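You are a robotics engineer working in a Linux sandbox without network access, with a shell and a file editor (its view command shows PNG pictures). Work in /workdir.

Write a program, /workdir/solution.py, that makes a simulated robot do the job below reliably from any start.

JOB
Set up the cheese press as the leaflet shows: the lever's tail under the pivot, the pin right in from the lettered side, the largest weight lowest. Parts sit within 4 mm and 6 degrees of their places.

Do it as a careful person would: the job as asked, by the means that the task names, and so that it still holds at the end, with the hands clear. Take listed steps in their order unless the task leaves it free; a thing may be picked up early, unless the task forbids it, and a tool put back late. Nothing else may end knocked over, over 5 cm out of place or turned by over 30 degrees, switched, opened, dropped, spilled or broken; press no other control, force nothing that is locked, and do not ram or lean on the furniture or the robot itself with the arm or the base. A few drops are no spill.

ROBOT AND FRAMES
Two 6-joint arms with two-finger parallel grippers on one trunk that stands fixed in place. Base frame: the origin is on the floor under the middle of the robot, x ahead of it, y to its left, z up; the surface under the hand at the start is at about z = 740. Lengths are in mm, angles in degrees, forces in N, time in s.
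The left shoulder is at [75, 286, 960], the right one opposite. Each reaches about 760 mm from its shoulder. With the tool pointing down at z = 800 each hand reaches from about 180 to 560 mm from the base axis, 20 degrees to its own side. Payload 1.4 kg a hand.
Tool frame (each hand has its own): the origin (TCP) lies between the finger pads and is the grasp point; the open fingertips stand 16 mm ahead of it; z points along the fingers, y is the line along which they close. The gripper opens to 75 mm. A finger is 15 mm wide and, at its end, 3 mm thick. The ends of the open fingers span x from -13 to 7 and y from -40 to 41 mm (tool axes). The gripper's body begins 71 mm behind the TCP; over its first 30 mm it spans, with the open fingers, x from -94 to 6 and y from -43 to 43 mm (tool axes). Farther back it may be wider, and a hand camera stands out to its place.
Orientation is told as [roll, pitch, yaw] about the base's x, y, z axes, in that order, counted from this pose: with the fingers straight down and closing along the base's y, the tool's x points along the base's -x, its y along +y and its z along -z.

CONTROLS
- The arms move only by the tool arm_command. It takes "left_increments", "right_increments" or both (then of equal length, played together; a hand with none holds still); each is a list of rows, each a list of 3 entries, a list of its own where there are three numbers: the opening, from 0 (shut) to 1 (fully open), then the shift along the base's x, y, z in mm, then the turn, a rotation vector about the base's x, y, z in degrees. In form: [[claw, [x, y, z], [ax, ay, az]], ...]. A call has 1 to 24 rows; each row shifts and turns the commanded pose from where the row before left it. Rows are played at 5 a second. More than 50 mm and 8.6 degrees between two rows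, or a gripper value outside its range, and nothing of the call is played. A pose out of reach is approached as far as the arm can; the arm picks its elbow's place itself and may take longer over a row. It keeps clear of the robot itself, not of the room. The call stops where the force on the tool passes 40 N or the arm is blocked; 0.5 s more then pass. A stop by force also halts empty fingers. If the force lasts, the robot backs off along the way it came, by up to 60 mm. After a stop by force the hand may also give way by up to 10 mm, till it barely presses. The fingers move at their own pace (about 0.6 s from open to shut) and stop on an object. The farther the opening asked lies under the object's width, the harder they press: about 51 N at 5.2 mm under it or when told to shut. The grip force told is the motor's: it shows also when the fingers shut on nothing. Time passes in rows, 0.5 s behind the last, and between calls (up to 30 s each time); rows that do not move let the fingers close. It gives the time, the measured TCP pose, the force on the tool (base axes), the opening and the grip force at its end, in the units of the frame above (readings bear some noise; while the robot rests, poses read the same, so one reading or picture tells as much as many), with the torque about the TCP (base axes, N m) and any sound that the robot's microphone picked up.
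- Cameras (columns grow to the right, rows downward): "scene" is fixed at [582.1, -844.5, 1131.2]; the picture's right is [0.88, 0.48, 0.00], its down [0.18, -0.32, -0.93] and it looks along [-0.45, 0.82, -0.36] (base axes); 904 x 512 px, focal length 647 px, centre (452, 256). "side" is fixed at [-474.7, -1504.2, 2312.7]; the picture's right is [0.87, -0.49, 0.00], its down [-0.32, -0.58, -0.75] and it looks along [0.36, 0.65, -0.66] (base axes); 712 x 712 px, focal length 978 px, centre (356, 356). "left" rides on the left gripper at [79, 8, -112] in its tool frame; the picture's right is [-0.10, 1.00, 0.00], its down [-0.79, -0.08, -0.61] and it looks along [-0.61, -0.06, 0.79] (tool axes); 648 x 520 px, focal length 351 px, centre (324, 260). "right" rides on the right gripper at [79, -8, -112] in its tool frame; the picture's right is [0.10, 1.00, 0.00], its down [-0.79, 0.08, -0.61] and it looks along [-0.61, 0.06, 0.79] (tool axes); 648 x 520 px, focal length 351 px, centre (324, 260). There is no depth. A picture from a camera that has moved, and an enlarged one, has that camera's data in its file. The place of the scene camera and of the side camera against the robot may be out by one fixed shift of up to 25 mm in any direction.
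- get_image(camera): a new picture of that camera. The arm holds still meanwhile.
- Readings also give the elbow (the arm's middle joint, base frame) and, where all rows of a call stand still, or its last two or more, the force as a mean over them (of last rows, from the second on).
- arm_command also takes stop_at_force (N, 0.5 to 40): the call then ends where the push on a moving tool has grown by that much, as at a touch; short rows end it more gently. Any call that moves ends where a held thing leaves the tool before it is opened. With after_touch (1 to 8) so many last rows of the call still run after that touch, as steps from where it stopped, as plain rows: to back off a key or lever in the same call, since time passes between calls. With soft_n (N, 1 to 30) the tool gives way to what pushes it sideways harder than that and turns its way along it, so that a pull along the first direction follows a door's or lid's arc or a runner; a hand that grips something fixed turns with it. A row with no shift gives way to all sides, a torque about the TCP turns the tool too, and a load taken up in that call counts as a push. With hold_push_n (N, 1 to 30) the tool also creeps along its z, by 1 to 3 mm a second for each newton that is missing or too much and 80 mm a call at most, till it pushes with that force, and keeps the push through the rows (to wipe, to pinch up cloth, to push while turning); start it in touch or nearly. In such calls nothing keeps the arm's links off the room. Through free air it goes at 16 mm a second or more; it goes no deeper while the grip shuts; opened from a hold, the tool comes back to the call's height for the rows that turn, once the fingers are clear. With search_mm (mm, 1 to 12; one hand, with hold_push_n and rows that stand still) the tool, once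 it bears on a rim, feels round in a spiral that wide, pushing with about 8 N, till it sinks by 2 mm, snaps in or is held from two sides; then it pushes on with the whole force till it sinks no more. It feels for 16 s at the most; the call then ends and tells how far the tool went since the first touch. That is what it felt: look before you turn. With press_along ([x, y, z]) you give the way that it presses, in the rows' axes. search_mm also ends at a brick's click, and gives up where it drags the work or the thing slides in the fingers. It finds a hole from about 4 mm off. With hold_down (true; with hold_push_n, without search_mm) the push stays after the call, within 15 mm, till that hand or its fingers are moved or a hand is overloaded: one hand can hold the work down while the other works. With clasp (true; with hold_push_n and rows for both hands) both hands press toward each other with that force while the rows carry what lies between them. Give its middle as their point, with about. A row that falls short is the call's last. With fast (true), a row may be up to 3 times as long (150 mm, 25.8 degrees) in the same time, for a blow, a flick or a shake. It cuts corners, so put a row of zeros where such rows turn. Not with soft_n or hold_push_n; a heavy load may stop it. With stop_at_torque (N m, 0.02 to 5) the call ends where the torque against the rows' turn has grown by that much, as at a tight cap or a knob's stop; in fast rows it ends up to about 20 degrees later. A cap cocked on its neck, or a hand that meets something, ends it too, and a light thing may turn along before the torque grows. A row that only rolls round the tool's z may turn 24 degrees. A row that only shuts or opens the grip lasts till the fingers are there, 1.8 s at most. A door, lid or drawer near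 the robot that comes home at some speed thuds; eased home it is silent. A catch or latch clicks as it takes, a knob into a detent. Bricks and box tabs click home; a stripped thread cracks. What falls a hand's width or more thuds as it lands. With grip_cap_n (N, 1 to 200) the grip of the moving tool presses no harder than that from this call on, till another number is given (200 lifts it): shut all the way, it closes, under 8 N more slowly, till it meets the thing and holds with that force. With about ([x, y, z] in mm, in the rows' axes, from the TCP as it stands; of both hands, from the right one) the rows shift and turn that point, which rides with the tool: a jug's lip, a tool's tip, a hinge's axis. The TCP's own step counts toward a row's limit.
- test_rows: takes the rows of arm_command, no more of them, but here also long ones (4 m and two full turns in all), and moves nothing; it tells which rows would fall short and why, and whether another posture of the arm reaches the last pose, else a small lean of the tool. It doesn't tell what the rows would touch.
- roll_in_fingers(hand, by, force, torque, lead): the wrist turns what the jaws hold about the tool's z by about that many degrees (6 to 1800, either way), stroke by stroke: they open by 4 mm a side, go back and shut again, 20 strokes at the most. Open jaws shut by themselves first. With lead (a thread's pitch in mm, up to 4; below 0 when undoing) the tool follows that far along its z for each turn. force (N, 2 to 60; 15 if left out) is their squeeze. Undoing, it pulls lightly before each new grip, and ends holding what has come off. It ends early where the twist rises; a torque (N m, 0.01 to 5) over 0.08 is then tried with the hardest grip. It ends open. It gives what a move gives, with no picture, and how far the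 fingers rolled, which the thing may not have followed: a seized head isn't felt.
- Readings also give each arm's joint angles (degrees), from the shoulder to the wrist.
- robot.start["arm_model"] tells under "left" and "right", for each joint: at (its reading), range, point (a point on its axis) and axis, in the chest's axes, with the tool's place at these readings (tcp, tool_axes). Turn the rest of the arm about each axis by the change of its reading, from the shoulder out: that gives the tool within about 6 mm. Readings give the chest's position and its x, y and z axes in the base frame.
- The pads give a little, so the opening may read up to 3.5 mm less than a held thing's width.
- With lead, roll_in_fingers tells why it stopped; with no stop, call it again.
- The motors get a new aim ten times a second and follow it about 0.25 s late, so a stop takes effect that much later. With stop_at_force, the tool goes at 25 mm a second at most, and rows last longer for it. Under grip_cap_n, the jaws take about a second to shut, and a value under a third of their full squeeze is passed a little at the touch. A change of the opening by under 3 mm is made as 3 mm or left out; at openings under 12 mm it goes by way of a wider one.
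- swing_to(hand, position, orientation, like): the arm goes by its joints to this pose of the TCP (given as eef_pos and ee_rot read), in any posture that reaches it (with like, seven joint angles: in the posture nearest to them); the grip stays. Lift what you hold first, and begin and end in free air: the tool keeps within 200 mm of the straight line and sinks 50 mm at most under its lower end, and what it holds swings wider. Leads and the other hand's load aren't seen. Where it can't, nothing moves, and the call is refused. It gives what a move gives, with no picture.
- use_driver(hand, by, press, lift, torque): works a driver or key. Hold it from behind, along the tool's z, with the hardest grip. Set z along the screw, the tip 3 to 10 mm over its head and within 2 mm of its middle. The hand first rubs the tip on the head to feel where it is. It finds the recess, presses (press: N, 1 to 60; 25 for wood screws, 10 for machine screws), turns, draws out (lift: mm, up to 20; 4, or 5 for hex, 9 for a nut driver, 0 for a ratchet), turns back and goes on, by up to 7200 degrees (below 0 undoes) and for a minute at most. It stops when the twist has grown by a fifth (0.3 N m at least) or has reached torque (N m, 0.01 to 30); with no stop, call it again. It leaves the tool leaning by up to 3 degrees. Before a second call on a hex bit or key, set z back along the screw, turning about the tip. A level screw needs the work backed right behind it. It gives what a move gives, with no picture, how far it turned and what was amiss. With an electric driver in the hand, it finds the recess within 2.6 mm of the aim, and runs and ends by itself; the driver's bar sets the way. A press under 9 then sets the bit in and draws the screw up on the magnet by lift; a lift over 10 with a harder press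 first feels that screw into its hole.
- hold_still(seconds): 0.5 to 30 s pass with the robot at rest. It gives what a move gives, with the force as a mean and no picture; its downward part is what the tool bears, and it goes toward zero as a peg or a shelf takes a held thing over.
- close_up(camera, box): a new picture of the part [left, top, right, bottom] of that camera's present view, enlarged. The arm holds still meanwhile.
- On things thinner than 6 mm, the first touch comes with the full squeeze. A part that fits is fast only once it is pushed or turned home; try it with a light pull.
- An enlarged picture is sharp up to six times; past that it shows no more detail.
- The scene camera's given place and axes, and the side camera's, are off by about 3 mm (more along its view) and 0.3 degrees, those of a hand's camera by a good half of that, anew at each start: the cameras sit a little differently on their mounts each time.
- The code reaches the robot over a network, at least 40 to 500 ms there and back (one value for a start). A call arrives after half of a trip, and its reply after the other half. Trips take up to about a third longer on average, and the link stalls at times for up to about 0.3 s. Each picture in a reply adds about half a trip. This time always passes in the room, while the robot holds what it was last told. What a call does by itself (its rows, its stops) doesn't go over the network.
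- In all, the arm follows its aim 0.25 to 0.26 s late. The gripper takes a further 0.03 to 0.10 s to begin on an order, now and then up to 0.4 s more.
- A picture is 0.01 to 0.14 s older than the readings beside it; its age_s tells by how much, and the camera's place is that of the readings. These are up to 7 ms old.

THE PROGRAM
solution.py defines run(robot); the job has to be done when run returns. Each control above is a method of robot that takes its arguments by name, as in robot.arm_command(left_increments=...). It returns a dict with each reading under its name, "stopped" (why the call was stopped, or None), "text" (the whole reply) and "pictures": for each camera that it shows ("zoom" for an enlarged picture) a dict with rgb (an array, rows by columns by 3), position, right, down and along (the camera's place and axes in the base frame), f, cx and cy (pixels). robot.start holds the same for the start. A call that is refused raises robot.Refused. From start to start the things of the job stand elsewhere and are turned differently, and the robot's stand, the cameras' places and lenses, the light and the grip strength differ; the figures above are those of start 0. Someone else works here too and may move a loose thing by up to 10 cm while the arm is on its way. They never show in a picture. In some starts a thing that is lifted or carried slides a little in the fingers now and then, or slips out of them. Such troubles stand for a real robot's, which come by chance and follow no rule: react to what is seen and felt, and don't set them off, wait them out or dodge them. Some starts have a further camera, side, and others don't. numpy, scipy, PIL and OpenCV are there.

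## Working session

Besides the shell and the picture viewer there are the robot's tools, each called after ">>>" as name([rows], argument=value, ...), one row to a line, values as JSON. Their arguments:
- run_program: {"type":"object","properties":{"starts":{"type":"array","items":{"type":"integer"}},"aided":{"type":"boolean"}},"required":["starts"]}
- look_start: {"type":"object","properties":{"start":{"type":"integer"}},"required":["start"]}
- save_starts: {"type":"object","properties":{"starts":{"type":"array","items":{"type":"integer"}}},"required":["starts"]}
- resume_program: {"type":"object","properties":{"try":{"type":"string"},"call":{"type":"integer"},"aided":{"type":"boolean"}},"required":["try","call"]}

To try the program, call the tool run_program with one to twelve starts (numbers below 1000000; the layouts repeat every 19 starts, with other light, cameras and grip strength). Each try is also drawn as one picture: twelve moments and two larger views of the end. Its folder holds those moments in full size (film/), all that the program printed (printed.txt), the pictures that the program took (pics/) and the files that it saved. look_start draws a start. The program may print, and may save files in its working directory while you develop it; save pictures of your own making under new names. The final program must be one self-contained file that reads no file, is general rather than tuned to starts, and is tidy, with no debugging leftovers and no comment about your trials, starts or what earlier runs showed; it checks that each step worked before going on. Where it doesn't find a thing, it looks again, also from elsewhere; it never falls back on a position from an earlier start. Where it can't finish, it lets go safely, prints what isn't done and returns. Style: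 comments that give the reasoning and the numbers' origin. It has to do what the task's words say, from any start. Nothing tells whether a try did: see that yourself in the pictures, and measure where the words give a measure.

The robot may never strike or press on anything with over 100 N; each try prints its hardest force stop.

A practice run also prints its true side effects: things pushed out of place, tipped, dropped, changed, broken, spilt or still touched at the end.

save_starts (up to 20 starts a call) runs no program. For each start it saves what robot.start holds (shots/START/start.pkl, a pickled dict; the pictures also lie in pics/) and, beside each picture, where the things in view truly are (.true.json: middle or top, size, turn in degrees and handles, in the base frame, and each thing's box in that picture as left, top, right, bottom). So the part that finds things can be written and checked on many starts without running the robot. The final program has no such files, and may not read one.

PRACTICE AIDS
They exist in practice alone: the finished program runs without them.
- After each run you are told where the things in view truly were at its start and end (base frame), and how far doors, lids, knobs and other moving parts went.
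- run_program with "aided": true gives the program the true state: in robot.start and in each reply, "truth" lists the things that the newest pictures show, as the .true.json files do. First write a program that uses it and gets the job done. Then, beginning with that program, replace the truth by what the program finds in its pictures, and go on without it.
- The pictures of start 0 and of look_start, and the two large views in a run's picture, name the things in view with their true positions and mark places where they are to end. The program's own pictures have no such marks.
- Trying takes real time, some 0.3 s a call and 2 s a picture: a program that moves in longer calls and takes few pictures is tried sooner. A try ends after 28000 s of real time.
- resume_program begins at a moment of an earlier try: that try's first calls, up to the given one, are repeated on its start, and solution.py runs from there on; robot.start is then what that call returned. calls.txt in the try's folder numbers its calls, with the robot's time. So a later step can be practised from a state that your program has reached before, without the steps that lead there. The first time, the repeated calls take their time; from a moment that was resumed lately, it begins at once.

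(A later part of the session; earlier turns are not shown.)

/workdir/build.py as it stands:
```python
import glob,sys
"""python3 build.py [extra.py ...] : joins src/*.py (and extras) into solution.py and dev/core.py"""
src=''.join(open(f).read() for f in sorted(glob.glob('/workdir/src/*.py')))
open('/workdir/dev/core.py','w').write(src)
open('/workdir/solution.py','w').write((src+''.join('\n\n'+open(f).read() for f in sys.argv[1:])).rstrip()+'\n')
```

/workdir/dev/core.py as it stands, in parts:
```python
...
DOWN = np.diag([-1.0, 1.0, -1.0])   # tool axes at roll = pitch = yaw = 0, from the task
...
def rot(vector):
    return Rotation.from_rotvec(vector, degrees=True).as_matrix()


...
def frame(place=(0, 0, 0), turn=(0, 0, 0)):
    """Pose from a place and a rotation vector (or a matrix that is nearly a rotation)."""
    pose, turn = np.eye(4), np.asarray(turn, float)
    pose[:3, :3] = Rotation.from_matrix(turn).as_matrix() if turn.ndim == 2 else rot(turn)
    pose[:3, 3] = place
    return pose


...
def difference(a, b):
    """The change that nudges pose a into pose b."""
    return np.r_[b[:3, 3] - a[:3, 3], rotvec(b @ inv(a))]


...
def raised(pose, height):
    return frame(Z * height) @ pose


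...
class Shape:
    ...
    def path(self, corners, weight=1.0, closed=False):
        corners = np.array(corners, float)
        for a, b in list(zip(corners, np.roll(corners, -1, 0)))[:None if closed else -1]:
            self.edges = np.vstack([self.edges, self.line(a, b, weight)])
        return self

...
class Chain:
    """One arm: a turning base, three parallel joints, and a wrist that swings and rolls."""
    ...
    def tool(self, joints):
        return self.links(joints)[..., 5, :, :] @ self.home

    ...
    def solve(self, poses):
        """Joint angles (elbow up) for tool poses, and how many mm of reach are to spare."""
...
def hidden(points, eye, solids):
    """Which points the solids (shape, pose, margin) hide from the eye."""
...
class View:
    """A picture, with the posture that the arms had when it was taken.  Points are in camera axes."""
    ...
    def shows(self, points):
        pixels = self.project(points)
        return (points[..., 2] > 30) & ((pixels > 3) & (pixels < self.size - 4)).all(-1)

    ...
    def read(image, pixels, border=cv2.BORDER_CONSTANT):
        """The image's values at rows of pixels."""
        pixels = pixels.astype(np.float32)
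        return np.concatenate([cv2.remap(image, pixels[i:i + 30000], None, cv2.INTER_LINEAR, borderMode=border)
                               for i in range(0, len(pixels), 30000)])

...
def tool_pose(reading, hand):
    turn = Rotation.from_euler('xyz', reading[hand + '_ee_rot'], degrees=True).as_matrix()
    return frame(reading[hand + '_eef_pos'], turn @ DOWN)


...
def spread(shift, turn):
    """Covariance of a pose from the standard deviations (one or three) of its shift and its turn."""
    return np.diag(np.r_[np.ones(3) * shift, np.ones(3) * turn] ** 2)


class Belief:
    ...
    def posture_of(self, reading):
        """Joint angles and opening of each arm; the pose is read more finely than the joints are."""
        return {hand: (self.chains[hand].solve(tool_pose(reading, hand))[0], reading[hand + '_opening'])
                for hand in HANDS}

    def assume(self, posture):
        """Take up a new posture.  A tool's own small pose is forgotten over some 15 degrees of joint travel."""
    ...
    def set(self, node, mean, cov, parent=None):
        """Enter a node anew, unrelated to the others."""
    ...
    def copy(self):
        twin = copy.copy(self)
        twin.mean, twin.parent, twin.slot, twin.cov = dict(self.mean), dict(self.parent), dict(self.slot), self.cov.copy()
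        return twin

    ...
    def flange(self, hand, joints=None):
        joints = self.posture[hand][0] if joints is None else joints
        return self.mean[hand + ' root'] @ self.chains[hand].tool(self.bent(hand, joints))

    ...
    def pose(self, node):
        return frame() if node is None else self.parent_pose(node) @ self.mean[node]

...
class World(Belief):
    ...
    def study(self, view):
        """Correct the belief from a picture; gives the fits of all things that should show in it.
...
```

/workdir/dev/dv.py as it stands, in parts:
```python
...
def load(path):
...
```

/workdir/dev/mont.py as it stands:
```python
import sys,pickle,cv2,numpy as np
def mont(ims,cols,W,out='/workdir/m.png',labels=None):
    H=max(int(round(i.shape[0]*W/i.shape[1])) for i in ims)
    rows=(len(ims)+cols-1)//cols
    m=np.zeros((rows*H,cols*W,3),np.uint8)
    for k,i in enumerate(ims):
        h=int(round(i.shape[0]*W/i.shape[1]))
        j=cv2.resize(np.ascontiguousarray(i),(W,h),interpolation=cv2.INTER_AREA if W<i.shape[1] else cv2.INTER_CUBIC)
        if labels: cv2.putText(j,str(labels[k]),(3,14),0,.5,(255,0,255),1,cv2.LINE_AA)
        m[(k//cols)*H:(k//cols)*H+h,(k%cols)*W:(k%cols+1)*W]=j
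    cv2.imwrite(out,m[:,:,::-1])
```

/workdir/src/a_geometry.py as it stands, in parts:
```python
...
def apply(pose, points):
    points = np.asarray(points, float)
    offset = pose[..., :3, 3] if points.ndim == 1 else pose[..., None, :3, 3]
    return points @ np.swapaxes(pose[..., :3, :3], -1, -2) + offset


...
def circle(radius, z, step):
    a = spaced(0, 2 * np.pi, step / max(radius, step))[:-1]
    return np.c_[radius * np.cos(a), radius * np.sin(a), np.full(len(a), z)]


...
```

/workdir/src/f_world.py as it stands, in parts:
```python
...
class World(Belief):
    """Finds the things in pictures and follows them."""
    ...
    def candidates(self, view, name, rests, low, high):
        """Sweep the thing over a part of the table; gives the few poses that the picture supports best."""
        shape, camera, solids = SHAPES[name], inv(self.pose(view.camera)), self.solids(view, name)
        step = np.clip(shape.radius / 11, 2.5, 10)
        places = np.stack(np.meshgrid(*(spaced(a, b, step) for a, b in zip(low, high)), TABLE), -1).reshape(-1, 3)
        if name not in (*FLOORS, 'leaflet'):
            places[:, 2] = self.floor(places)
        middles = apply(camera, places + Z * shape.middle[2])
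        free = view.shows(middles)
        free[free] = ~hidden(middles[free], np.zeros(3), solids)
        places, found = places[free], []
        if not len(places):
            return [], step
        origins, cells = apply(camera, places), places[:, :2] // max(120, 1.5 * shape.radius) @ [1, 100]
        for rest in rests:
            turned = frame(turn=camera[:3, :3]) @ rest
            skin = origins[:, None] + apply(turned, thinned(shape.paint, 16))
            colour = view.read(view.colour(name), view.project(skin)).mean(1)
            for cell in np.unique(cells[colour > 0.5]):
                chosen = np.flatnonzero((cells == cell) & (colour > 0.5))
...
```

View /workdir/m.png

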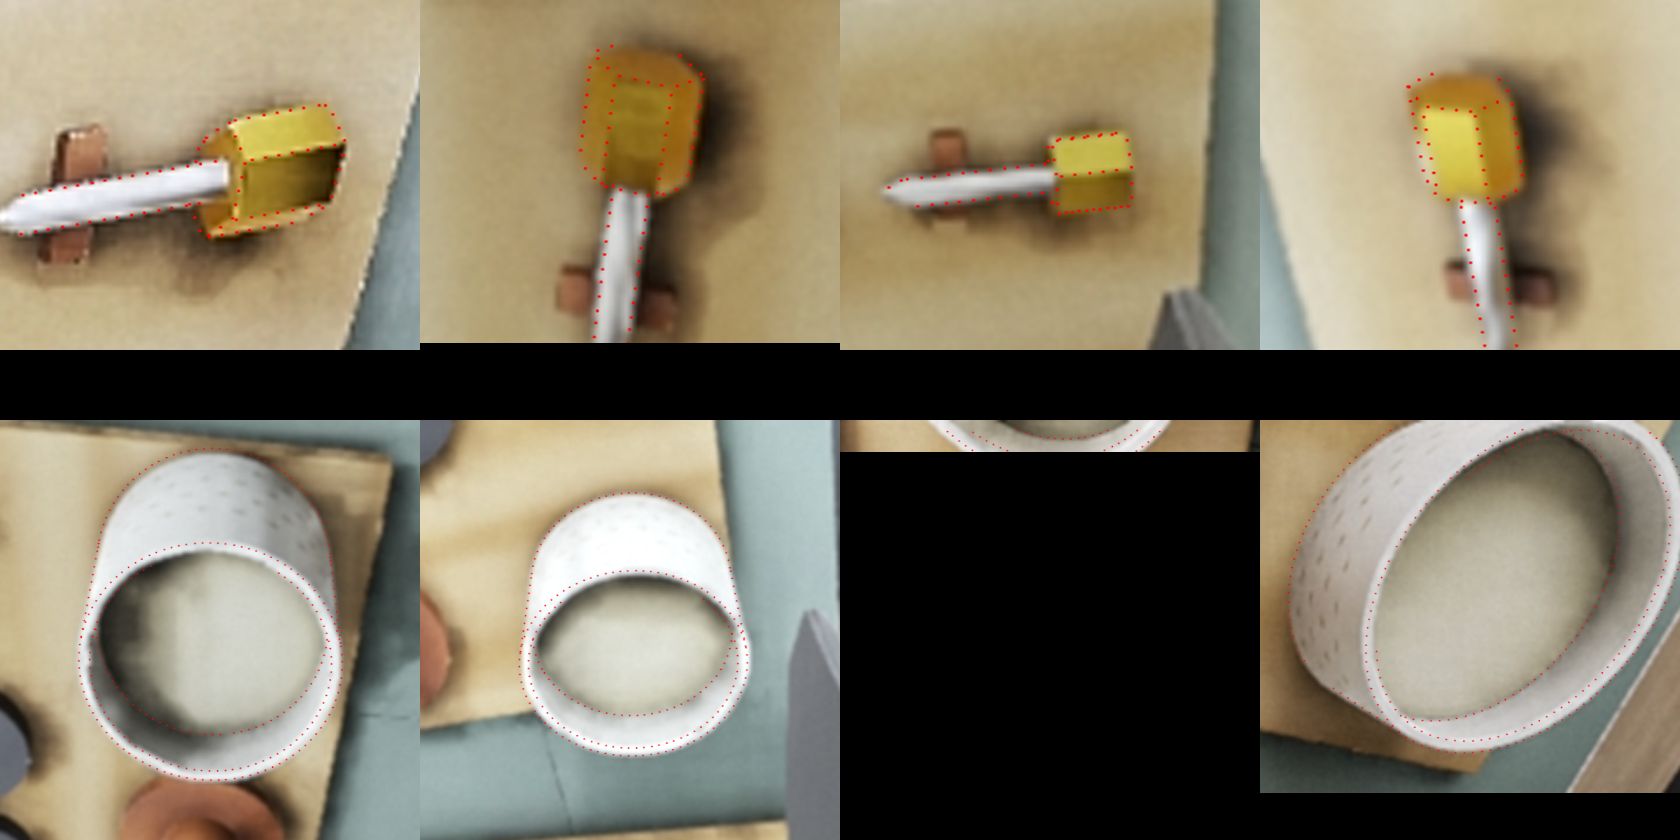

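```bash
cd /workdir; python3 - <<'EOF'
p='/workdir/src/f_world.py'; s=open(p).read()
a=s.index("        middles = apply(camera, places + Z"); b=s.index("        if not len(places):")
s=s[:a]+'''        free = np.zeros(len(places), bool)
        for offset in circle(0.6 * shape.radius, apply(rests[0], shape.middle)[2], shape.radius):
            probes = apply(camera, places + offset)
            untried = ~free & view.shows(probes)
            free[untried] = ~hidden(probes[untried], np.zeros(3), solids)
        places, found = places[free], []
'''+s[b:]
open(p,'w').write(s)
EOF
python3 build.py; cd dev; cat > t19.py <<'EOF'
from dv import *
np.set_printoptions(suppress=True,linewidth=220,precision=2)
L=pickle.load(open('../runs/005_start9/log.pkl','rb')); st=pickle.load(open('../shots/9/start.pkl','rb')); w=World(st)
for j in range(6):
    E=[e for e in L if e[0]==f'j{j}']; c=np.array([e[1][j] for e in E]); q=np.array([w.posture_of(e[3])['right'][0][j] for e in E])
    print(j,'cmd',c-c[0]); print('  lag',c-q)
for e in L[-24:]:
    print(e[0],e[1]-w.posture_of(e[3])['right'][0])
EOF
python3 t19.py
```

```text
0 cmd [ 0.    0.15  0.3   0.45  0.6   0.75  0.9   1.05  1.2   1.35  1.2   1.05  0.9   0.75  0.6   0.45  0.3   0.15 -0.   -0.15 -0.3  -0.45 -0.6  -0.75 -0.6  -0.45 -0.3  -0.15]
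  lag [ 0.1   0.16  0.05 -0.08 -0.04 -0.01  0.1   0.12  0.11  0.09  0.06  0.09 -0.06 -0.05 -0.05 -0.1  -0.06 -0.23 -0.25 -0.18 -0.22 -0.16 -0.05 -0.01 -0.04  0.06  0.02 -0.01]
1 cmd [ 0.    0.15  0.3   0.45  0.6   0.75  0.9   1.05  1.2   1.35  1.2   1.05  0.9   0.75  0.6   0.45  0.3   0.15  0.   -0.15 -0.3  -0.45 -0.6  -0.75 -0.6  -0.45 -0.3  -0.15]
  lag [ 0.21  0.4   0.53  0.52  0.39  0.44  0.42  0.48  0.47  0.24  0.1  -0.1  -0.26 -0.28 -0.45 -0.55 -0.57 -0.25 -0.41 -0.62 -0.73 -0.25 -0.27 -0.52 -0.39 -0.24 -0.03  0.1 ]
2 cmd [ 0.    0.15  0.3   0.45  0.6   0.75  0.9   1.05  1.2   1.35  1.2   1.05  0.9   0.75  0.6   0.45  0.3   0.15  0.   -0.15 -0.3  -0.45 -0.6  -0.75 -0.6  -0.45 -0.3  -0.15]
  lag [-0.09 -0.16 -0.26 -0.46  0.06 -0.09 -0.34 -0.47 -0.51 -0.2   0.02 -0.11 -0.13  0.1  -0.26 -0.02 -0.04 -0.04  0.08 -0.03  0.11 -0.4  -0.21  0.1   0.26 -0.2  -0.36 -0.24]
3 cmd [ 0.   0.3  0.6  0.9  1.2  1.5  1.8  2.1  2.4  2.7  2.4  2.1  1.8  1.5  1.2  0.9  0.6  0.3  0.  -0.3 -0.6 -0.9 -1.2 -1.5 -1.2 -0.9 -0.6 -0.3]
  lag [ 0.48  0.65  0.29  0.57  0.34  0.51  0.74  0.49  0.79  0.58  0.03 -0.36 -0.66 -0.68 -1.06 -0.86 -0.7  -0.38 -0.85 -0.44 -0.57 -0.81 -0.66 -0.75 -0.37  0.01  0.36  0.5 ]
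4 cmd [ 0.   0.3  0.6  0.9  1.2  1.5  1.8  2.1  2.4  2.7  2.4  2.1  1.8  1.5  1.2  0.9  0.6  0.3  0.  -0.3 -0.6 -0.9 -1.2 -1.5 -1.2 -0.9 -0.6 -0.3]
  lag [ 0.33  0.6   0.48  0.75  0.67  0.58  0.57  0.52  0.69  0.61  0.28  0.01 -0.32 -0.22 -0.59 -0.65 -0.74 -0.66 -0.57 -0.67 -0.58 -0.71 -0.64 -0.68 -0.26  0.01  0.29  0.46]
5 cmd [ 0.   0.3  0.6  0.9  1.2  1.5  1.8  2.1  2.4  2.7  2.4  2.1  1.8  1.5  1.2  0.9  0.6  0.3 -0.  -0.3 -0.6 -0.9 -1.2 -1.5 -1.2 -0.9 -0.6 -0.3]
  lag [ 0.37  0.39  0.68  0.58  0.63  0.79  0.73  0.63  0.5   0.69  0.39  0.17 -0.12 -0.32 -0.46 -0.75 -0.6  -0.86 -0.56 -0.85 -0.55 -0.77 -0.58 -0.77 -0.57 -0.26  0.07  0.25]
go [ 0.11 -0.34 -0.34 -0.55  0.75  0.88]
wait [ 0.05 -0.32 -0.24 -0.54  0.61  0.69]
still [ 0.02 -0.28 -0.2  -0.5   0.55  0.65]
dither [-0.03 -0.04 -0.08 -0.03 -0.03 -0.1 ]
go [ 0.01  0.2   0.21  0.73 -0.14 -0.77]
wait [ 0.01  0.23 -0.06  0.58 -0.17 -0.46]
still [ 0.02  0.18 -0.03  0.52 -0.13 -0.45]
dither [ 0.09  0.06 -0.09  0.17  0.02 -0.06]
go [ 0.01 -0.06 -0.45 -0.39  0.48  0.84]
wait [ 0.01 -0.16 -0.15 -0.5   0.38  0.54]
still [-0.02 -0.06 -0.3  -0.35  0.32  0.56]
dither [ 0.02  0.07 -0.05  0.11  0.18  0.16]
go [-0.    0.55 -0.52 -0.59 -0.45  0.62]
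wait [ 0.02  0.46 -0.34 -0.71 -0.3   0.6 ]
still [ 0.02  0.53 -0.5  -0.49 -0.26  0.66]
dither [ 0.03  0.07  0.34 -0.31  0.01 -0.01]
go [ 0.05 -0.2   0.14  0.63  0.1   0.08]
wait [ 0.06 -0.18  0.15  0.4   0.14  0.16]
still [ 0.06 -0.13  0.1   0.4   0.14  0.15]
dither [ 0.09 -0.    0.15 -0.07 -0.09 -0.06]
go [ 0.1   0.02  0.13 -0.79 -0.46 -0.69]
wait [ 0.12  0.02  0.16 -0.74 -0.26 -0.48]
still [ 0.12 -0.04  0.32 -0.84 -0.27 -0.48]
dither [ 0.02 -0.06 -0.32 -0.29  0.07  0.09]
```

```bash
cd /workdir; cat > solution.py <<'EOF'
import sys; sys.path.insert(0,'/workdir/dev')
from core import *
import pickle
def run(robot):
    h='right'; w=World(robot.start); ch=w.chains[h]; log=[]; st={'q':w.posture[h][0]}
    def note(tag,r): log.append((tag,st['q'].copy(),w.posture_of(r)[h][0],tool_pose(r,h),r['t'],r[h+'_wrist_force'],r[h+'_joint angles']))
    def rows(qs,tag,**kw):
        R=[]
        for q in qs:
            d=difference(ch.tool(st['q']),ch.tool(q)); st['q']=np.array(q,float); R.append([1,list(d[:3]),list(d[3:])])
        note(tag,robot.arm_command(right_increments=R,**kw))
    T=frame([430,-150,1000],rot([0,-10,20])@DOWN)
    q0=ch.solve(T)[0]; rows(list(np.linspace(st['q'],q0,21)[1:]),'go')
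    for i in range(12): rows([q0],'zero')
    for i in range(8): note('still',robot.hold_still(seconds=.5))
    for i in range(8): note('other',robot.arm_command(left_increments=[[1,[0,0,0],[0,0,0]]]))
    for i in range(6): rows([q0]*5,'zero5')
    for i in range(12): rows([ch.solve(raised(T,-2*i))[0]],'down2')
    T=raised(T,-22)
    for i in range(12): rows([ch.solve(raised(T,.25*i))[0]],'up.25')
    for i in range(6): rows([ch.solve(raised(T,3*i+k*.5))[0] for k in range(6)],'up6x.5')
    pickle.dump(log,open('log.pkl','wb'))
EOF
```

```text
(no output)
```

>>> run_program(starts=[3,12], aided=true)

```text
start 3: the program ran to its end; ended at 76 s after 65 calls; force stops 0; side effects: none; picture: runs/007_start3/film.png
truly, at the start (base frame, mm): cheese press base middle [491.0, -71.0, 832.0], turned -5.0 degrees; whey pan middle [386.0, 211.0, 759.0], turned -57.0 degrees; draining plate middle [551.0, 215.0, 760.0], turned -90.0 degrees; cheese mold middle [403.0, -307.0, 784.0], turned -177.0 degrees; curd follower middle [535.0, -305.0, 768.0], turned -90.0 degrees; forked plunger middle [620.0, -305.0, 788.0], turned -90.0 degrees; press lever middle [471.0, 331.0, 787.0], turned 0.0 degrees; plunger pin middle [407.0, -417.0, 759.0], turned -90.0 degrees; large iron weight middle [485.0, -417.0, 757.0], turned -90.0 degrees; medium iron weight middle [555.0, -417.0, 757.0], turned -90.0 degrees; small iron weight middle [632.0, -361.0, 757.0], turned 32.0 degrees; cheese press parts board middle [471.0, 246.0, 749.0], turned -90.0 degrees; cheese press parts board middle [505.0, -355.0, 752.0], turned -90.0 degrees
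truly, at the end (base frame, mm): cheese press base middle [491.0, -71.0, 832.0], turned -5.0 degrees; whey pan middle [386.0, 211.0, 759.0], turned -57.0 degrees; draining plate middle [551.0, 215.0, 760.0], turned -90.0 degrees; cheese mold middle [403.0, -307.0, 784.0], turned -177.0 degrees; curd follower middle [535.0, -305.0, 768.0], turned -90.0 degrees; forked plunger middle [620.0, -305.0, 788.0], turned -90.0 degrees; press lever middle [471.0, 331.0, 787.0], turned 0.0 degrees; plunger pin middle [407.0, -417.0, 759.0], turned -90.0 degrees; large iron weight middle [485.0, -417.0, 757.0], turned -90.0 degrees; medium iron weight middle [555.0, -417.0, 757.0], turned -90.0 degrees; small iron weight middle [632.0, -361.0, 757.0], turned 32.0 degrees; cheese press parts board middle [505.0, -355.0, 752.0], turned -90.0 degrees; cheese press parts board middle [471.0, 246.0, 749.0], turned -90.0 degrees; cheese press leaflet middle [783.0, -47.0, 873.0], turned -91.0 degrees

start 12: the program ran to its end; ended at 72 s after 65 calls; force stops 0; side effects: none; picture: runs/007_start12/film.png
truly, at the start (base frame, mm): cheese press base middle [528.0, 50.0, 832.0], turned -87.0 degrees; whey pan middle [416.0, 322.0, 759.0], turned -89.0 degrees; draining plate middle [571.0, 325.0, 760.0], turned -89.0 degrees; cheese mold middle [389.0, -215.0, 784.0], turned 19.0 degrees; curd follower middle [535.0, -205.0, 768.0], turned -90.0 degrees; forked plunger middle [628.0, -234.0, 788.0], turned -104.0 degrees; press lever middle [488.0, 438.0, 787.0], turned 1.0 degrees; plunger pin middle [407.0, -317.0, 759.0], turned -90.0 degrees; large iron weight middle [485.0, -317.0, 757.0], turned -90.0 degrees; medium iron weight middle [555.0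, -317.0, 757.0], turned -90.0 degrees; small iron weight middle [615.0, -317.0, 757.0], turned -90.0 degrees; cheese press parts board middle [491.0, 353.0, 749.0], turned -89.0 degrees; cheese press parts board middle [505.0, -255.0, 752.0], turned -90.0 degrees
truly, at the end (base frame, mm): cheese press base middle [528.0, 50.0, 832.0], turned -87.0 degrees; whey pan middle [416.0, 322.0, 759.0], turned -89.0 degrees; draining plate middle [571.0, 325.0, 760.0], turned -89.0 degrees; cheese mold middle [389.0, -215.0, 784.0], turned 19.0 degrees; curd follower middle [535.0, -205.0, 768.0], turned -90.0 degrees; forked plunger middle [628.0, -234.0, 788.0], turned -104.0 degrees; press lever middle [488.0, 438.0, 787.0], turned 1.0 degrees; plunger pin middle [407.0, -317.0, 759.0], turned -90.0 degrees; large iron weight middle [485.0, -317.0, 757.0], turned -90.0 degrees; medium iron weight middle [555.0, -317.0, 757.0], turned -90.0 degrees; small iron weight middle [615.0, -317.0, 757.0], turned -90.0 degrees; cheese press parts board middle [505.0, -255.0, 752.0], turned -90.0 degrees; cheese press parts board middle [491.0, 353.0, 749.0], turned -89.0 degrees; cheese press leaflet middle [777.0, 31.0, 873.0], turned -92.0 degrees
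```

```bash
cd /workdir/dev; cat > t20.py <<'EOF'
from dv import *
np.set_printoptions(suppress=True,linewidth=220,precision=2)
for s in (3,12):
  L=pickle.load(open(f'../runs/007_start{s}/log.pkl','rb')); w=World(pickle.load(open(f'../shots/{s}/start.pkl','rb'))); ch=w.chains['right']
  if s==3:
    for e in L: print(e[0],e[4],e[1]-e[2],difference(ch.tool(e[1]),e[3])[:3].round(1))
  for tag in ('zero','still','other','zero5','down2','up.25','up6x.5'):
    A=np.array([np.r_[e[1]-e[2],difference(ch.tool(e[1]),e[3])[:3]] for e in L if e[0]==tag]); print(s,tag,A[2:].mean(0),A[2:].std(0))
EOF
python3 t20.py
```

```text
go 4.7 [ 0.1   0.26 -0.49  0.78  0.5   0.99] [ 1.4  0.6 -0.4]
zero 5.6 [ 0.    0.16 -0.36  0.63  0.34  0.6 ] [ 1.1  1.  -0.5]
zero 6.5 [ 0.01  0.13 -0.32  0.62  0.34  0.6 ] [ 1.2  1.  -0.5]
zero 7.4 [ 0.01  0.25 -0.48  0.76  0.34  0.6 ] [ 1.2  1.  -0.4]
zero 8.3 [ 0.01  0.25 -0.48  0.76  0.34  0.6 ] [ 1.2  1.  -0.4]
zero 9.3 [ 0.01  0.23 -0.44  0.75  0.34  0.61] [ 1.3  1.  -0.4]
zero 10.2 [ 0.01  0.23 -0.44  0.75  0.34  0.61] [ 1.3  1.  -0.4]
zero 11.1 [ 0.01  0.23 -0.44  0.75  0.34  0.61] [ 1.3  1.  -0.4]
zero 12.1 [ 0.01  0.23 -0.44  0.75  0.34  0.61] [ 1.3  1.  -0.4]
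zero 13.0 [ 0.02  0.2  -0.4   0.73  0.34  0.61] [ 1.4  1.  -0.4]
zero 14.0 [ 0.02  0.2  -0.4   0.73  0.34  0.61] [ 1.4  1.  -0.4]
zero 14.9 [ 0.02  0.2  -0.4   0.73  0.34  0.61] [ 1.4  1.  -0.4]
zero 15.8 [ 0.02  0.2  -0.4   0.73  0.34  0.61] [ 1.4  1.  -0.4]
still 17.0 [ 0.02  0.2  -0.4   0.73  0.34  0.61] [ 1.4  1.  -0.4]
still 18.2 [ 0.02  0.18 -0.39  0.74  0.34  0.62] [ 1.5  1.  -0.5]
still 19.4 [ 0.02  0.18 -0.39  0.74  0.34  0.62] [ 1.5  1.  -0.5]
still 20.6 [ 0.02  0.18 -0.39  0.74  0.34  0.62] [ 1.5  1.  -0.5]
still 21.8 [ 0.02  0.18 -0.39  0.74  0.34  0.62] [ 1.5  1.  -0.5]
still 23.0 [ 0.02  0.18 -0.39  0.74  0.34  0.62] [ 1.5  1.  -0.5]
still 24.2 [ 0.02  0.05 -0.19  0.58  0.34  0.62] [ 1.5  1.  -0.5]
still 25.4 [ 0.02  0.06 -0.23  0.6   0.34  0.62] [ 1.5  1.  -0.6]
other 26.3 [ 0.02  0.06 -0.23  0.6   0.34  0.62] [ 1.5  1.  -0.6]
other 27.1 [ 0.02  0.06 -0.23  0.6   0.34  0.62] [ 1.5  1.  -0.6]
other 28.0 [ 0.02  0.06 -0.23  0.6   0.34  0.62] [ 1.5  1.  -0.6]
other 28.9 [ 0.02  0.06 -0.23  0.6   0.34  0.62] [ 1.5  1.  -0.6]
other 29.8 [ 0.02  0.06 -0.23  0.6   0.34  0.62] [ 1.5  1.  -0.6]
other 30.7 [ 0.02  0.06 -0.23  0.6   0.34  0.62] [ 1.5  1.  -0.6]
other 31.6 [ 0.02  0.06 -0.23  0.6   0.34  0.62] [ 1.5  1.  -0.6]
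other 32.5 [ 0.02  0.07 -0.26  0.63  0.34  0.62] [ 1.5  1.  -0.7]
zero5 34.2 [ 0.02  0.07 -0.26  0.63  0.34  0.62] [ 1.5  1.  -0.7]
zero5 35.9 [ 0.02  0.07 -0.26  0.63  0.34  0.62] [ 1.5  1.  -0.7]
zero5 37.6 [ 0.02  0.07 -0.26  0.63  0.34  0.62] [ 1.5  1.  -0.7]
zero5 39.3 [ 0.02  0.07 -0.3   0.66  0.34  0.62] [ 1.5  1.  -0.8]
zero5 41.0 [ 0.02  0.07 -0.3   0.66  0.34  0.62] [ 1.5  1.  -0.8]
zero5 42.7 [ 0.02  0.07 -0.3   0.66  0.34  0.62] [ 1.5  1.  -0.8]
down2 43.6 [ 0.02  0.07 -0.3   0.66  0.34  0.62] [ 1.5  1.  -0.8]
down2 44.5 [ 0.04 -0.08 -0.01  0.03  0.36  0.63] [-0.   0.3 -0.6]
down2 45.4 [-0.02 -0.07 -0.27 -0.33  0.27  0.56] [-2.3 -0.4 -1.6]
down2 46.3 [-0.05 -0.31  0.45 -0.71  0.26  0.54] [-1.5  0.1 -0.1]
down2 47.2 [-0.08 -0.38  0.75 -0.84  0.25  0.51] [-1.1  0.5  0.7]
down2 48.1 [-0.09 -0.45  0.5  -0.82  0.26  0.5 ] [-1.8  0.3 -0.8]
down2 49.0 [-0.18 -0.43  0.54 -0.69  0.24  0.41] [-1.4  1.2 -0.5]
down2 49.9 [-0.04 -0.32  0.11 -0.57  0.25  0.45] [-2.  -0.1 -1.6]
down2 50.9 [-0.06 -0.23  0.05 -0.59  0.25  0.43] [-2.4 -0.1 -1.3]
down2 51.8 [-0.06 -0.25  0.14 -0.66  0.25  0.43] [-2.4 -0.1 -1. ]
down2 52.7 [-0.06 -0.08 -0.37 -0.32  0.25  0.43] [-2.8 -0.3 -2.1]
down2 53.6 [ 0.04 -0.12 -0.19 -0.46  0.25  0.43] [-2.5 -0.9 -1.6]
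up.25 54.5 [ 0.03 -0.07 -0.28 -0.33  0.25  0.42] [-2.3 -0.8 -1.6]
up.25 55.4 [ 0.03 -0.06 -0.35 -0.27  0.25  0.42] [-2.3 -0.8 -1.8]
up.25 56.2 [ 0.03 -0.05 -0.39 -0.23  0.25  0.42] [-2.3 -0.8 -2. ]
up.25 57.1 [ 0.08 -0.06 -0.27 -0.14  0.25  0.47] [-1.4 -0.8 -1.5]
up.25 58.0 [ 0.05 -0.08 -0.25 -0.14  0.24  0.44] [-1.4 -0.6 -1.6]
up.25 59.0 [ 0.05 -0.07 -0.29 -0.11  0.24  0.44] [-1.4 -0.6 -1.7]
up.25 59.9 [-0.09 -0.06 -0.38 -0.04  0.24  0.41] [-1.8  0.3 -2. ]
up.25 60.7 [-0.09  0.07 -0.6   0.16  0.23  0.4 ] [-1.8  0.3 -2.1]
up.25 61.6 [-0.1  -0.06 -0.28  0.06  0.23  0.39] [-1.1  0.7 -1.6]
up.25 62.5 [-0.1  -0.05 -0.33  0.1   0.23  0.39] [-1.1  0.7 -1.7]
up.25 63.4 [-0.15 -0.04 -0.1   0.27  0.32  0.45] [ 0.1  1.8 -0.7]
up.25 64.3 [-0.06 -0.04 -0.03  0.3   0.32  0.43] [ 0.7  1.4 -0.4]
up6x.5 66.2 [-0.02  0.04 -0.62  0.2   0.24  0.47] [-1.5 -0.1 -2.4]
up6x.5 68.2 [ 0.08  0.16 -0.34  0.5   0.32  0.48] [ 0.8  0.3 -0.4]
up6x.5 70.0 [ 0.01  0.17 -0.35  0.61  0.32  0.51] [ 1.   0.9 -0.4]
up6x.5 72.0 [ 0.07  0.03 -0.08  0.49  0.31  0.47] [ 1.6  0.7 -0.2]
up6x.5 74.0 [ 0.    0.29 -0.76  0.91  0.32  0.5 ] [ 0.8  0.9 -1.4]
up6x.5 75.9 [-0.07  0.13 -0.01  0.31  0.31  0.43] [0.7 1.4 0.8]
3 zero [ 0.01  0.22 -0.43  0.74  0.34  0.61  1.32  1.   -0.4 ] [0.   0.02 0.03 0.01 0.   0.   0.07 0.   0.  ]
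3 still [ 0.02  0.14 -0.33  0.69  0.34  0.62  1.5   1.   -0.52] [0.   0.06 0.08 0.07 0.   0.   0.   0.   0.04]
3 other [ 0.02  0.06 -0.23  0.61  0.34  0.62  1.5   1.   -0.62] [0.   0.   0.01 0.01 0.   0.   0.   0.   0.04]
3 zero5 [ 0.02  0.07 -0.29  0.65  0.34  0.62  1.5   1.   -0.77] [0.   0.   0.01 0.01 0.   0.   0.   0.   0.04]
3 down2 [-0.06 -0.26  0.17 -0.6   0.25  0.47 -2.02  0.02 -0.99] [0.05 0.13 0.36 0.17 0.01 0.05 0.52 0.54 0.8 ]
3 up.25 [-0.04 -0.04 -0.29  0.02  0.25  0.43 -1.15  0.24 -1.55] [0.08 0.04 0.15 0.17 0.03 0.03 0.86 0.88 0.53]
3 up6x.5 [ 0.01  0.16 -0.3   0.58  0.32  0.48  1.02  0.97 -0.3 ] [0.05 0.09 0.29 0.22 0.01 0.03 0.35 0.26 0.78]
12 zero [-0.18 -0.04  0.49 -0.04  0.34  0.02  0.49  2.6   1.8 ] [0.   0.03 0.05 0.05 0.   0.   0.07 0.   0.  ]
12 still [-0.17 -0.12  0.59 -0.09  0.32 -0.06  0.67  2.6   1.7 ] [0.   0.07 0.1  0.08 0.   0.   0.05 0.   0.  ]
12 other [-0.16 -0.2   0.7  -0.18  0.32 -0.06  0.7   2.6   1.6 ] [0. 0. 0. 0. 0. 0. 0. 0. 0.]
12 zero5 [-0.16 -0.19  0.64 -0.13  0.33 -0.05  0.7   2.55  1.45] [0.01 0.01 0.03 0.02 0.   0.01 0.   0.05 0.05]
12 down2 [-0.   -0.47  0.35 -0.67  0.27 -0.06 -1.63  0.26 -1.56] [0.04 0.07 0.14 0.08 0.01 0.03 0.28 0.26 0.36]
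12 up.25 [-0.01 -0.2  -0.14 -0.26  0.27 -0.06 -1.81  0.23 -1.93] [0.03 0.09 0.18 0.17 0.01 0.03 0.18 0.18 0.29]
12 up6x.5 [ 0.04  0.16 -0.27  0.48  0.32 -0.06  0.68  1.08 -0.15] [0.03 0.09 0.15 0.11 0.01 0.03 0.2  0.19 0.17]
```

```bash
cd /workdir; cat > solution.py <<'EOF'
import sys; sys.path.insert(0,'/workdir/dev')
from core import *
import pickle
def run(robot):
    h='right'; w=World(robot.start); ch=w.chains[h]; log=[]; st={'q':w.posture[h][0]}
    def rows(qs,tag,**kw):
        R=[]
        for q in qs:
            d=difference(ch.tool(st['q']),ch.tool(q)); st['q']=np.array(q,float); R.append([1,list(d[:3]),list(d[3:])])
        r=robot.arm_command(right_increments=R,**kw); p=robot.get_image(camera=h)['pictures'][h]
        log.append((tag,st['q'].copy(),tool_pose(r,h),np.array(r[h+'_joint angles'])[Chain.USED],p))
    T=frame([520,-330,870],rot([0,-10,0])@DOWN)
    rows(list(np.linspace(st['q'],ch.solve(raised(T,80))[0],21)[1:]),'go0'); rows([ch.solve(raised(T,80-10*i))[0] for i in range(9)],'go')
    for i in range(10): rows([ch.solve(raised(T,-2*i))[0]],'down2')
    T=raised(T,-18)
    for i in range(22): rows([ch.solve(raised(T,.3*i))[0]],'up.3')
    T=raised(T,6.3)
    for i in range(14): rows([ch.solve(frame(Y*.4*min(i,14-i))@T)[0]],'y.4')
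    pickle.dump(log,open('log.pkl','wb'))
EOF
```

```text
(no output)
```

>>> run_program(starts=[3], aided=true)

```text
start 3: the program ran to its end; ended at 63 s after 96 calls; force stops 0; side effects: none; picture: runs/008_start3/film.png
truly, at the start (base frame, mm): cheese press base middle [491.0, -71.0, 832.0], turned -5.0 degrees; whey pan middle [386.0, 211.0, 759.0], turned -57.0 degrees; draining plate middle [551.0, 215.0, 760.0], turned -90.0 degrees; cheese mold middle [403.0, -307.0, 784.0], turned -177.0 degrees; curd follower middle [535.0, -305.0, 768.0], turned -90.0 degrees; forked plunger middle [620.0, -305.0, 788.0], turned -90.0 degrees; press lever middle [471.0, 331.0, 787.0], turned 0.0 degrees; plunger pin middle [407.0, -417.0, 759.0], turned -90.0 degrees; large iron weight middle [485.0, -417.0, 757.0], turned -90.0 degrees; medium iron weight middle [555.0, -417.0, 757.0], turned -90.0 degrees; small iron weight middle [632.0, -361.0, 757.0], turned 32.0 degrees; cheese press parts board middle [471.0, 246.0, 749.0], turned -90.0 degrees; cheese press parts board middle [505.0, -355.0, 752.0], turned -90.0 degrees
truly, at the end (base frame, mm): cheese press base middle [491.0, -71.0, 832.0], turned -5.0 degrees; whey pan middle [386.0, 211.0, 759.0], turned -57.0 degrees; draining plate middle [551.0, 215.0, 760.0], turned -90.0 degrees; cheese mold middle [403.0, -307.0, 784.0], turned -177.0 degrees; curd follower middle [535.0, -305.0, 768.0], turned -90.0 degrees; forked plunger middle [620.0, -305.0, 788.0], turned -90.0 degrees; press lever middle [471.0, 331.0, 787.0], turned 0.0 degrees; plunger pin middle [407.0, -417.0, 759.0], turned -90.0 degrees; large iron weight middle [485.0, -417.0, 757.0],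 turned -90.0 degrees; medium iron weight middle [555.0, -417.0, 757.0], turned -90.0 degrees; small iron weight middle [632.0, -361.0, 757.0], turned 32.0 degrees; cheese press parts board middle [505.0, -355.0, 752.0], turned -90.0 degrees; blue t-shirt middle [685.0, -616.0, 768.0], its own corners (two of the hem, then the upper outer ends) [[622.0, -598.0, 742.0], [651.0, -685.0, 742.0], [681.0, -712.0, 741.0], [641.0, -534.0, 741.0]], the middle of its top edge [785.0, -637.0, 742.0], 20% lying open; cheese press parts board middle [471.0, 246.0, 749.0], turned -90.0 degrees; cheese press leaflet middle [783.0, -47.0, 873.0], turned -91.0 degrees
```

```bash
cd /workdir/dev; cat > t21.py <<'EOF'
from dv import *
np.set_printoptions(suppress=True,linewidth=220,precision=2)
L=pickle.load(open(f'../runs/008_start3/log.pkl','rb'))[1:]; w,V,P,m=pickle.load(open('/tmp/w3.pkl','rb')); ch=w.chains['right']; h='right'
left=(ch.solve(frame([260,430,1000],DOWN))[0],75); left=V[0].posture['left']
def view(e): return View(h,e[4],{'left':left,h:(ch.solve(e[2])[0],75.)})
v=view(L[0]); F=w.study(v); print({n:round(f.quality,2) for n,f in F.items()})
# camera pose from edges alone: things frozen, tool free
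w.cov*=1e-6; w.WOBBLE=spread(2,1)
for e in L:
    v=view(e); w.assume(v.posture); w.set(h,frame(),w.WOBBLE); w.study(v)
    true=w.pose(h); read=w.flange(h); cmd=w.flange(h,e[1]); d=difference(read,true); c=difference(cmd,true)
    print(e[0],'true-read',d[:3].round(1),d[3:],' true-cmd',c[:3].round(1),' read-cmd',(c-d)[:3].round(1),'lag',(e[1]-e[3]).round(1))
EOF
python3 t21.py
```

```text
{'follower': np.float64(0.69), 'plunger': np.float64(0.68), 'right board': np.float64(0.9), 'base': np.float64(0.57), 'large weight': np.float64(0.82), 'medium weight': np.float64(0.82), 'small weight': np.float64(0.71), 'holder': np.float64(0.64), 'mold': 0.0}
go true-read [-0.1 -0.2 -0.6] [ 0.1  -0.12  0.05]  true-cmd [-3.5 -0.6  1.8]  read-cmd [-3.4 -0.4  2.4] lag [-0.   0.3  0.  -0.9 -0.2  0.5]
down2 true-read [-0.9  0.2 -0.3] [0.09 0.05 0.05]  true-cmd [-3.  -0.6  1.6]  read-cmd [-2.1 -0.8  1.9] lag [-0.   0.3 -0.2 -0.4 -0.2  0.5]
down2 true-read [-0.9  0.1  0.1] [ 0.09 -0.04  0.06]  true-cmd [-2.4 -0.7  3.2]  read-cmd [-1.5 -0.8  3.1] lag [-0.   0.4  0.1 -0.6 -0.2  0.5]
down2 true-read [-0.2 -0.  -0.3] [ 0.08  0.03 -0.06]  true-cmd [-2.8 -0.5  1.6]  read-cmd [-2.6 -0.4  1.8] lag [-0.   0.4 -0.3 -0.4 -0.2  0.5]
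down2 true-read [-1.1 -0.6  0.1] [ 0.07  0.01 -0.07]  true-cmd [-2.6 -0.5  2.2]  read-cmd [-1.5  0.1  2. ] lag [-0.1  0.5 -0.4 -0.2 -0.2  0.4]
down2 true-read [-0.6  0.1  0.7] [ 0.09 -0.09  0.05]  true-cmd [-2.4 -0.5  2.7]  read-cmd [-1.8 -0.6  2. ] lag [-0.   0.5 -0.3 -0.2 -0.2  0.4]
down2 true-read [-0.5  0.2 -0.3] [0.07 0.18 0.  ]  true-cmd [-2.7 -0.4  2.1]  read-cmd [-2.2 -0.6  2.3] lag [-0.   0.6 -0.5 -0.2 -0.2  0.4]
down2 true-read [-0.5  1.   0.4] [0.09 0.12 0.08]  true-cmd [-2.3 -0.4  2.3]  read-cmd [-1.8 -1.4  1.8] lag [ 0.1  0.3 -0.1 -0.4 -0.2  0.4]
down2 true-read [-0.6  0.6  0.6] [ 0.09 -0.1   0.14]  true-cmd [-1.4 -0.6  3. ]  read-cmd [-0.8 -1.2  2.4] lag [ 0.1  0.3 -0.1 -0.3 -0.2  0.4]
down2 true-read [-0.3  1.3  0.4] [0.08 0.05 0.1 ]  true-cmd [-0.9 -0.5  3. ]  read-cmd [-0.6 -1.9  2.6] lag [ 0.1  0.2  0.2 -0.5 -0.2  0.4]
down2 true-read [-0.1  0.4  0.4] [ 0.08  0.08 -0.02]  true-cmd [-1.2 -0.5  3.2]  read-cmd [-1.1 -0.9  2.8] lag [-0.   0.3  0.1 -0.5 -0.2  0.4]
up.3 true-read [-0.2  0.4  0.3] [ 0.08  0.08 -0.02]  true-cmd [-1.2 -0.5  3.1]  read-cmd [-1.  -0.9  2.7] lag [-0.   0.3  0.1 -0.4 -0.2  0.4]
up.3 true-read [-0.4  0.4  0.1] [ 0.08  0.09 -0.02]  true-cmd [-2.  -0.5  1.7]  read-cmd [-1.6 -0.9  1.5] lag [-0.   0.3 -0.1 -0.3 -0.2  0.4]
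up.3 true-read [-0.4  0.4  0.2] [ 0.09  0.1  -0.02]  true-cmd [-1.9 -0.5  1.3]  read-cmd [-1.5 -0.9  1. ] lag [-0.   0.3 -0.3 -0.2 -0.2  0.4]
up.3 true-read [-0.4  0.4  0.2] [ 0.08  0.1  -0.03]  true-cmd [-2.  -0.5  0.9]  read-cmd [-1.6 -0.9  0.6] lag [-0.   0.3 -0.3 -0.1 -0.2  0.4]
up.3 true-read [-0.6  1.3 -0. ] [0.1  0.1  0.09]  true-cmd [-2.1 -0.5  0.5]  read-cmd [-1.5 -1.8  0.5] lag [ 0.1  0.2 -0.4 -0.1 -0.2  0.4]
up.3 true-read [-0.6  1.3 -0. ] [0.1  0.1  0.08]  true-cmd [-2.1 -0.5  0.2]  read-cmd [-1.5 -1.8  0.2] lag [ 0.1  0.2 -0.4 -0.  -0.2  0.4]
up.3 true-read [0.2 0.2 0.8] [ 0.08  0.01 -0.04]  true-cmd [-0.8 -0.6  0.9]  read-cmd [-1.  -0.8  0.1] lag [-0.   0.2 -0.3  0.  -0.2  0.4]
up.3 true-read [-0.2 -0.2  0.1] [ 0.09  0.21 -0.04]  true-cmd [-0.8 -0.6  0.6]  read-cmd [-0.5 -0.4  0.5] lag [-0.   0.2 -0.2  0.1 -0.2  0.4]
up.3 true-read [-0.2 -0.2  0.1] [ 0.07  0.22 -0.06]  true-cmd [-0.8 -0.5  0.3]  read-cmd [-0.6 -0.3  0.2] lag [-0.   0.2 -0.3  0.2 -0.2  0.4]
up.3 true-read [-0.8  0.1 -0. ] [0.11 0.04 0.01]  true-cmd [-0.6 -0.7  0.6]  read-cmd [ 0.2 -0.8  0.6] lag [-0.   0.2 -0.2  0.2 -0.2  0.4]
up.3 true-read [-0.9  0.1 -0. ] [0.11 0.04 0.01]  true-cmd [-0.7 -0.7  0.2]  read-cmd [ 0.2 -0.8  0.2] lag [-0.   0.2 -0.2  0.3 -0.2  0.4]
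up.3 true-read [-0.8  0.1 -0.1] [ 0.11  0.08 -0.  ]  true-cmd [-0.7 -0.7 -0.1]  read-cmd [ 0.1 -0.8  0. ] lag [-0.   0.3 -0.4  0.3 -0.2  0.4]
up.3 true-read [-0.9  0.1 -0.2] [0.11 0.08 0.  ]  true-cmd [-0.8 -0.7 -0.4]  read-cmd [ 0.1 -0.8 -0.2] lag [-0.   0.2 -0.4  0.4 -0.2  0.4]
up.3 true-read [-0.9  0.2 -0.2] [ 0.1   0.08 -0.01]  true-cmd [-0.8 -0.6 -0.7]  read-cmd [ 0.1 -0.8 -0.5] lag [-0.   0.2 -0.5  0.5 -0.2  0.4]
up.3 true-read [-0.9  0.2 -0.2] [0.11 0.08 0.  ]  true-cmd [-0.9 -0.6 -1. ]  read-cmd [-0.  -0.8 -0.8] lag [-0.   0.2 -0.5  0.5 -0.2  0.4]
up.3 true-read [-0.9  0.1 -0.2] [0.12 0.07 0.01]  true-cmd [-0.9 -0.7 -1.3]  read-cmd [-0.  -0.8 -1.1] lag [-0.   0.2 -0.6  0.6 -0.2  0.4]
up.3 true-read [-0.7  0.5  0.2] [0.12 0.02 0.09]  true-cmd [-0.5 -0.7 -1.2]  read-cmd [ 0.3 -1.2 -1.4] lag [ 0.1  0.2 -0.5  0.6 -0.2  0.4]
up.3 true-read [-0.7  0.5  0.1] [0.13 0.11 0.09]  true-cmd [-0.4 -0.7 -1.4]  read-cmd [ 0.3 -1.2 -1.5] lag [-0.   0.2 -0.5  0.7 -0.2  0.4]
up.3 true-read [-0.8 -0.2 -0.4] [ 0.11  0.09 -0.01]  true-cmd [-0.4 -0.7 -1.7]  read-cmd [ 0.4 -0.5 -1.3] lag [-0.   0.2 -0.6  0.8 -0.2  0.4]
up.3 true-read [-1.  -0.2 -0.2] [0.13 0.02 0.  ]  true-cmd [-0.7 -0.7 -1.4]  read-cmd [ 0.4 -0.5 -1.2] lag [-0.   0.2 -0.5  0.6 -0.2  0.4]
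up.3 true-read [-1.  -0.1 -0.2] [ 0.12 -0.   -0.01]  true-cmd [-0.6 -0.6 -1.6]  read-cmd [ 0.4 -0.5 -1.4] lag [-0.   0.1 -0.5  0.7 -0.2  0.4]
up.3 true-read [-1.  -0.1 -0.2] [ 0.13  0.1  -0.01]  true-cmd [-0.4 -0.6 -1.8]  read-cmd [ 0.6 -0.5 -1.6] lag [-0.   0.1 -0.5  0.7 -0.2  0.4]
y.4 true-read [-1.1 -0.1 -0.2] [ 0.11  0.06 -0.02]  true-cmd [-0.4 -0.6 -1.7]  read-cmd [ 0.7 -0.5 -1.5] lag [-0.   0.1 -0.5  0.7 -0.2  0.4]
y.4 true-read [-1.  -0.1 -0.2] [ 0.11  0.06 -0.02]  true-cmd [-0.3 -1.  -1.6]  read-cmd [ 0.8 -0.9 -1.4] lag [ 0.   0.1 -0.5  0.7 -0.2  0.5]
y.4 true-read [-0.9 -0.6 -0.2] [ 0.11  0.08 -0.03]  true-cmd [-0.2 -1.4 -1.5]  read-cmd [ 0.7 -0.8 -1.3] lag [-0.   0.1 -0.5  0.7 -0.2  0.5]
y.4 true-read [-0.9 -0.5 -0.3] [ 0.1   0.08 -0.03]  true-cmd [-0.3 -1.7 -1.6]  read-cmd [ 0.7 -1.2 -1.3] lag [ 0.   0.1 -0.5  0.7 -0.2  0.6]
y.4 true-read [-0.8 -0.7 -0.3] [ 0.1   0.09 -0.04]  true-cmd [-0.4 -2.1 -1.5]  read-cmd [ 0.5 -1.4 -1.2] lag [ 0.1  0.1 -0.5  0.7 -0.2  0.6]
y.4 true-read [-0.7 -1.  -0.5] [ 0.04  0.27 -0.19]  true-cmd [-1.8 -1.7 -3.1]  read-cmd [-1.1 -0.7 -2.6] lag [ 0.   0.2 -0.9  0.7 -0.2  0.6]
y.4 true-read [-0.6 -1.  -0.5] [ 0.03  0.25 -0.22]  true-cmd [-1.8 -1.7 -3. ]  read-cmd [-1.2 -0.7 -2.6] lag [-0.   0.2 -0.9  0.7 -0.2  0.5]
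y.4 true-read [-0.6 -1.  -0.3] [ 0.04  0.26 -0.22]  true-cmd [-1.8 -2.1 -2.9]  read-cmd [-1.2 -1.1 -2.6] lag [ 0.   0.2 -0.9  0.7 -0.2  0.6]
y.4 true-read [-1.  -0.7  0.1] [ 0.02  0.05 -0.08]  true-cmd [-0.9 -1.7 -1.7]  read-cmd [ 0.2 -1.1 -1.8] lag [ 0.1  0.2 -0.6  0.7 -0.2  0.5]
y.4 true-read [-1.  -0.6  0.1] [ 0.02  0.03 -0.08]  true-cmd [-0.7 -1.3 -1.6]  read-cmd [ 0.3 -0.7 -1.7] lag [ 0.   0.2 -0.6  0.7 -0.2  0.5]
y.4 true-read [-1.  -0.7  0.1] [ 0.05  0.01 -0.06]  true-cmd [-0.7 -1.  -1.5]  read-cmd [ 0.4 -0.3 -1.6] lag [-0.   0.2 -0.6  0.7 -0.2  0.4]
y.4 true-read [-0.9 -0.1 -0.5] [0.05 0.08 0.04]  true-cmd [-1.1 -0.5 -1.9]  read-cmd [-0.2 -0.4 -1.4] lag [-0.1  0.2 -0.7  0.7 -0.2  0.4]
y.4 true-read [-1.  -0.1 -0.5] [0.05 0.06 0.04]  true-cmd [-1.2 -0.1 -1.9]  read-cmd [-0.2 -0.  -1.4] lag [-0.1  0.2 -0.7  0.7 -0.2  0.3]
y.4 true-read [-0.9  0.7 -0.2] [0.06 0.05 0.05]  true-cmd [-1.   0.3 -1.7]  read-cmd [-0.1 -0.4 -1.5] lag [-0.1  0.2 -0.6  0.6 -0.1  0.3]
```

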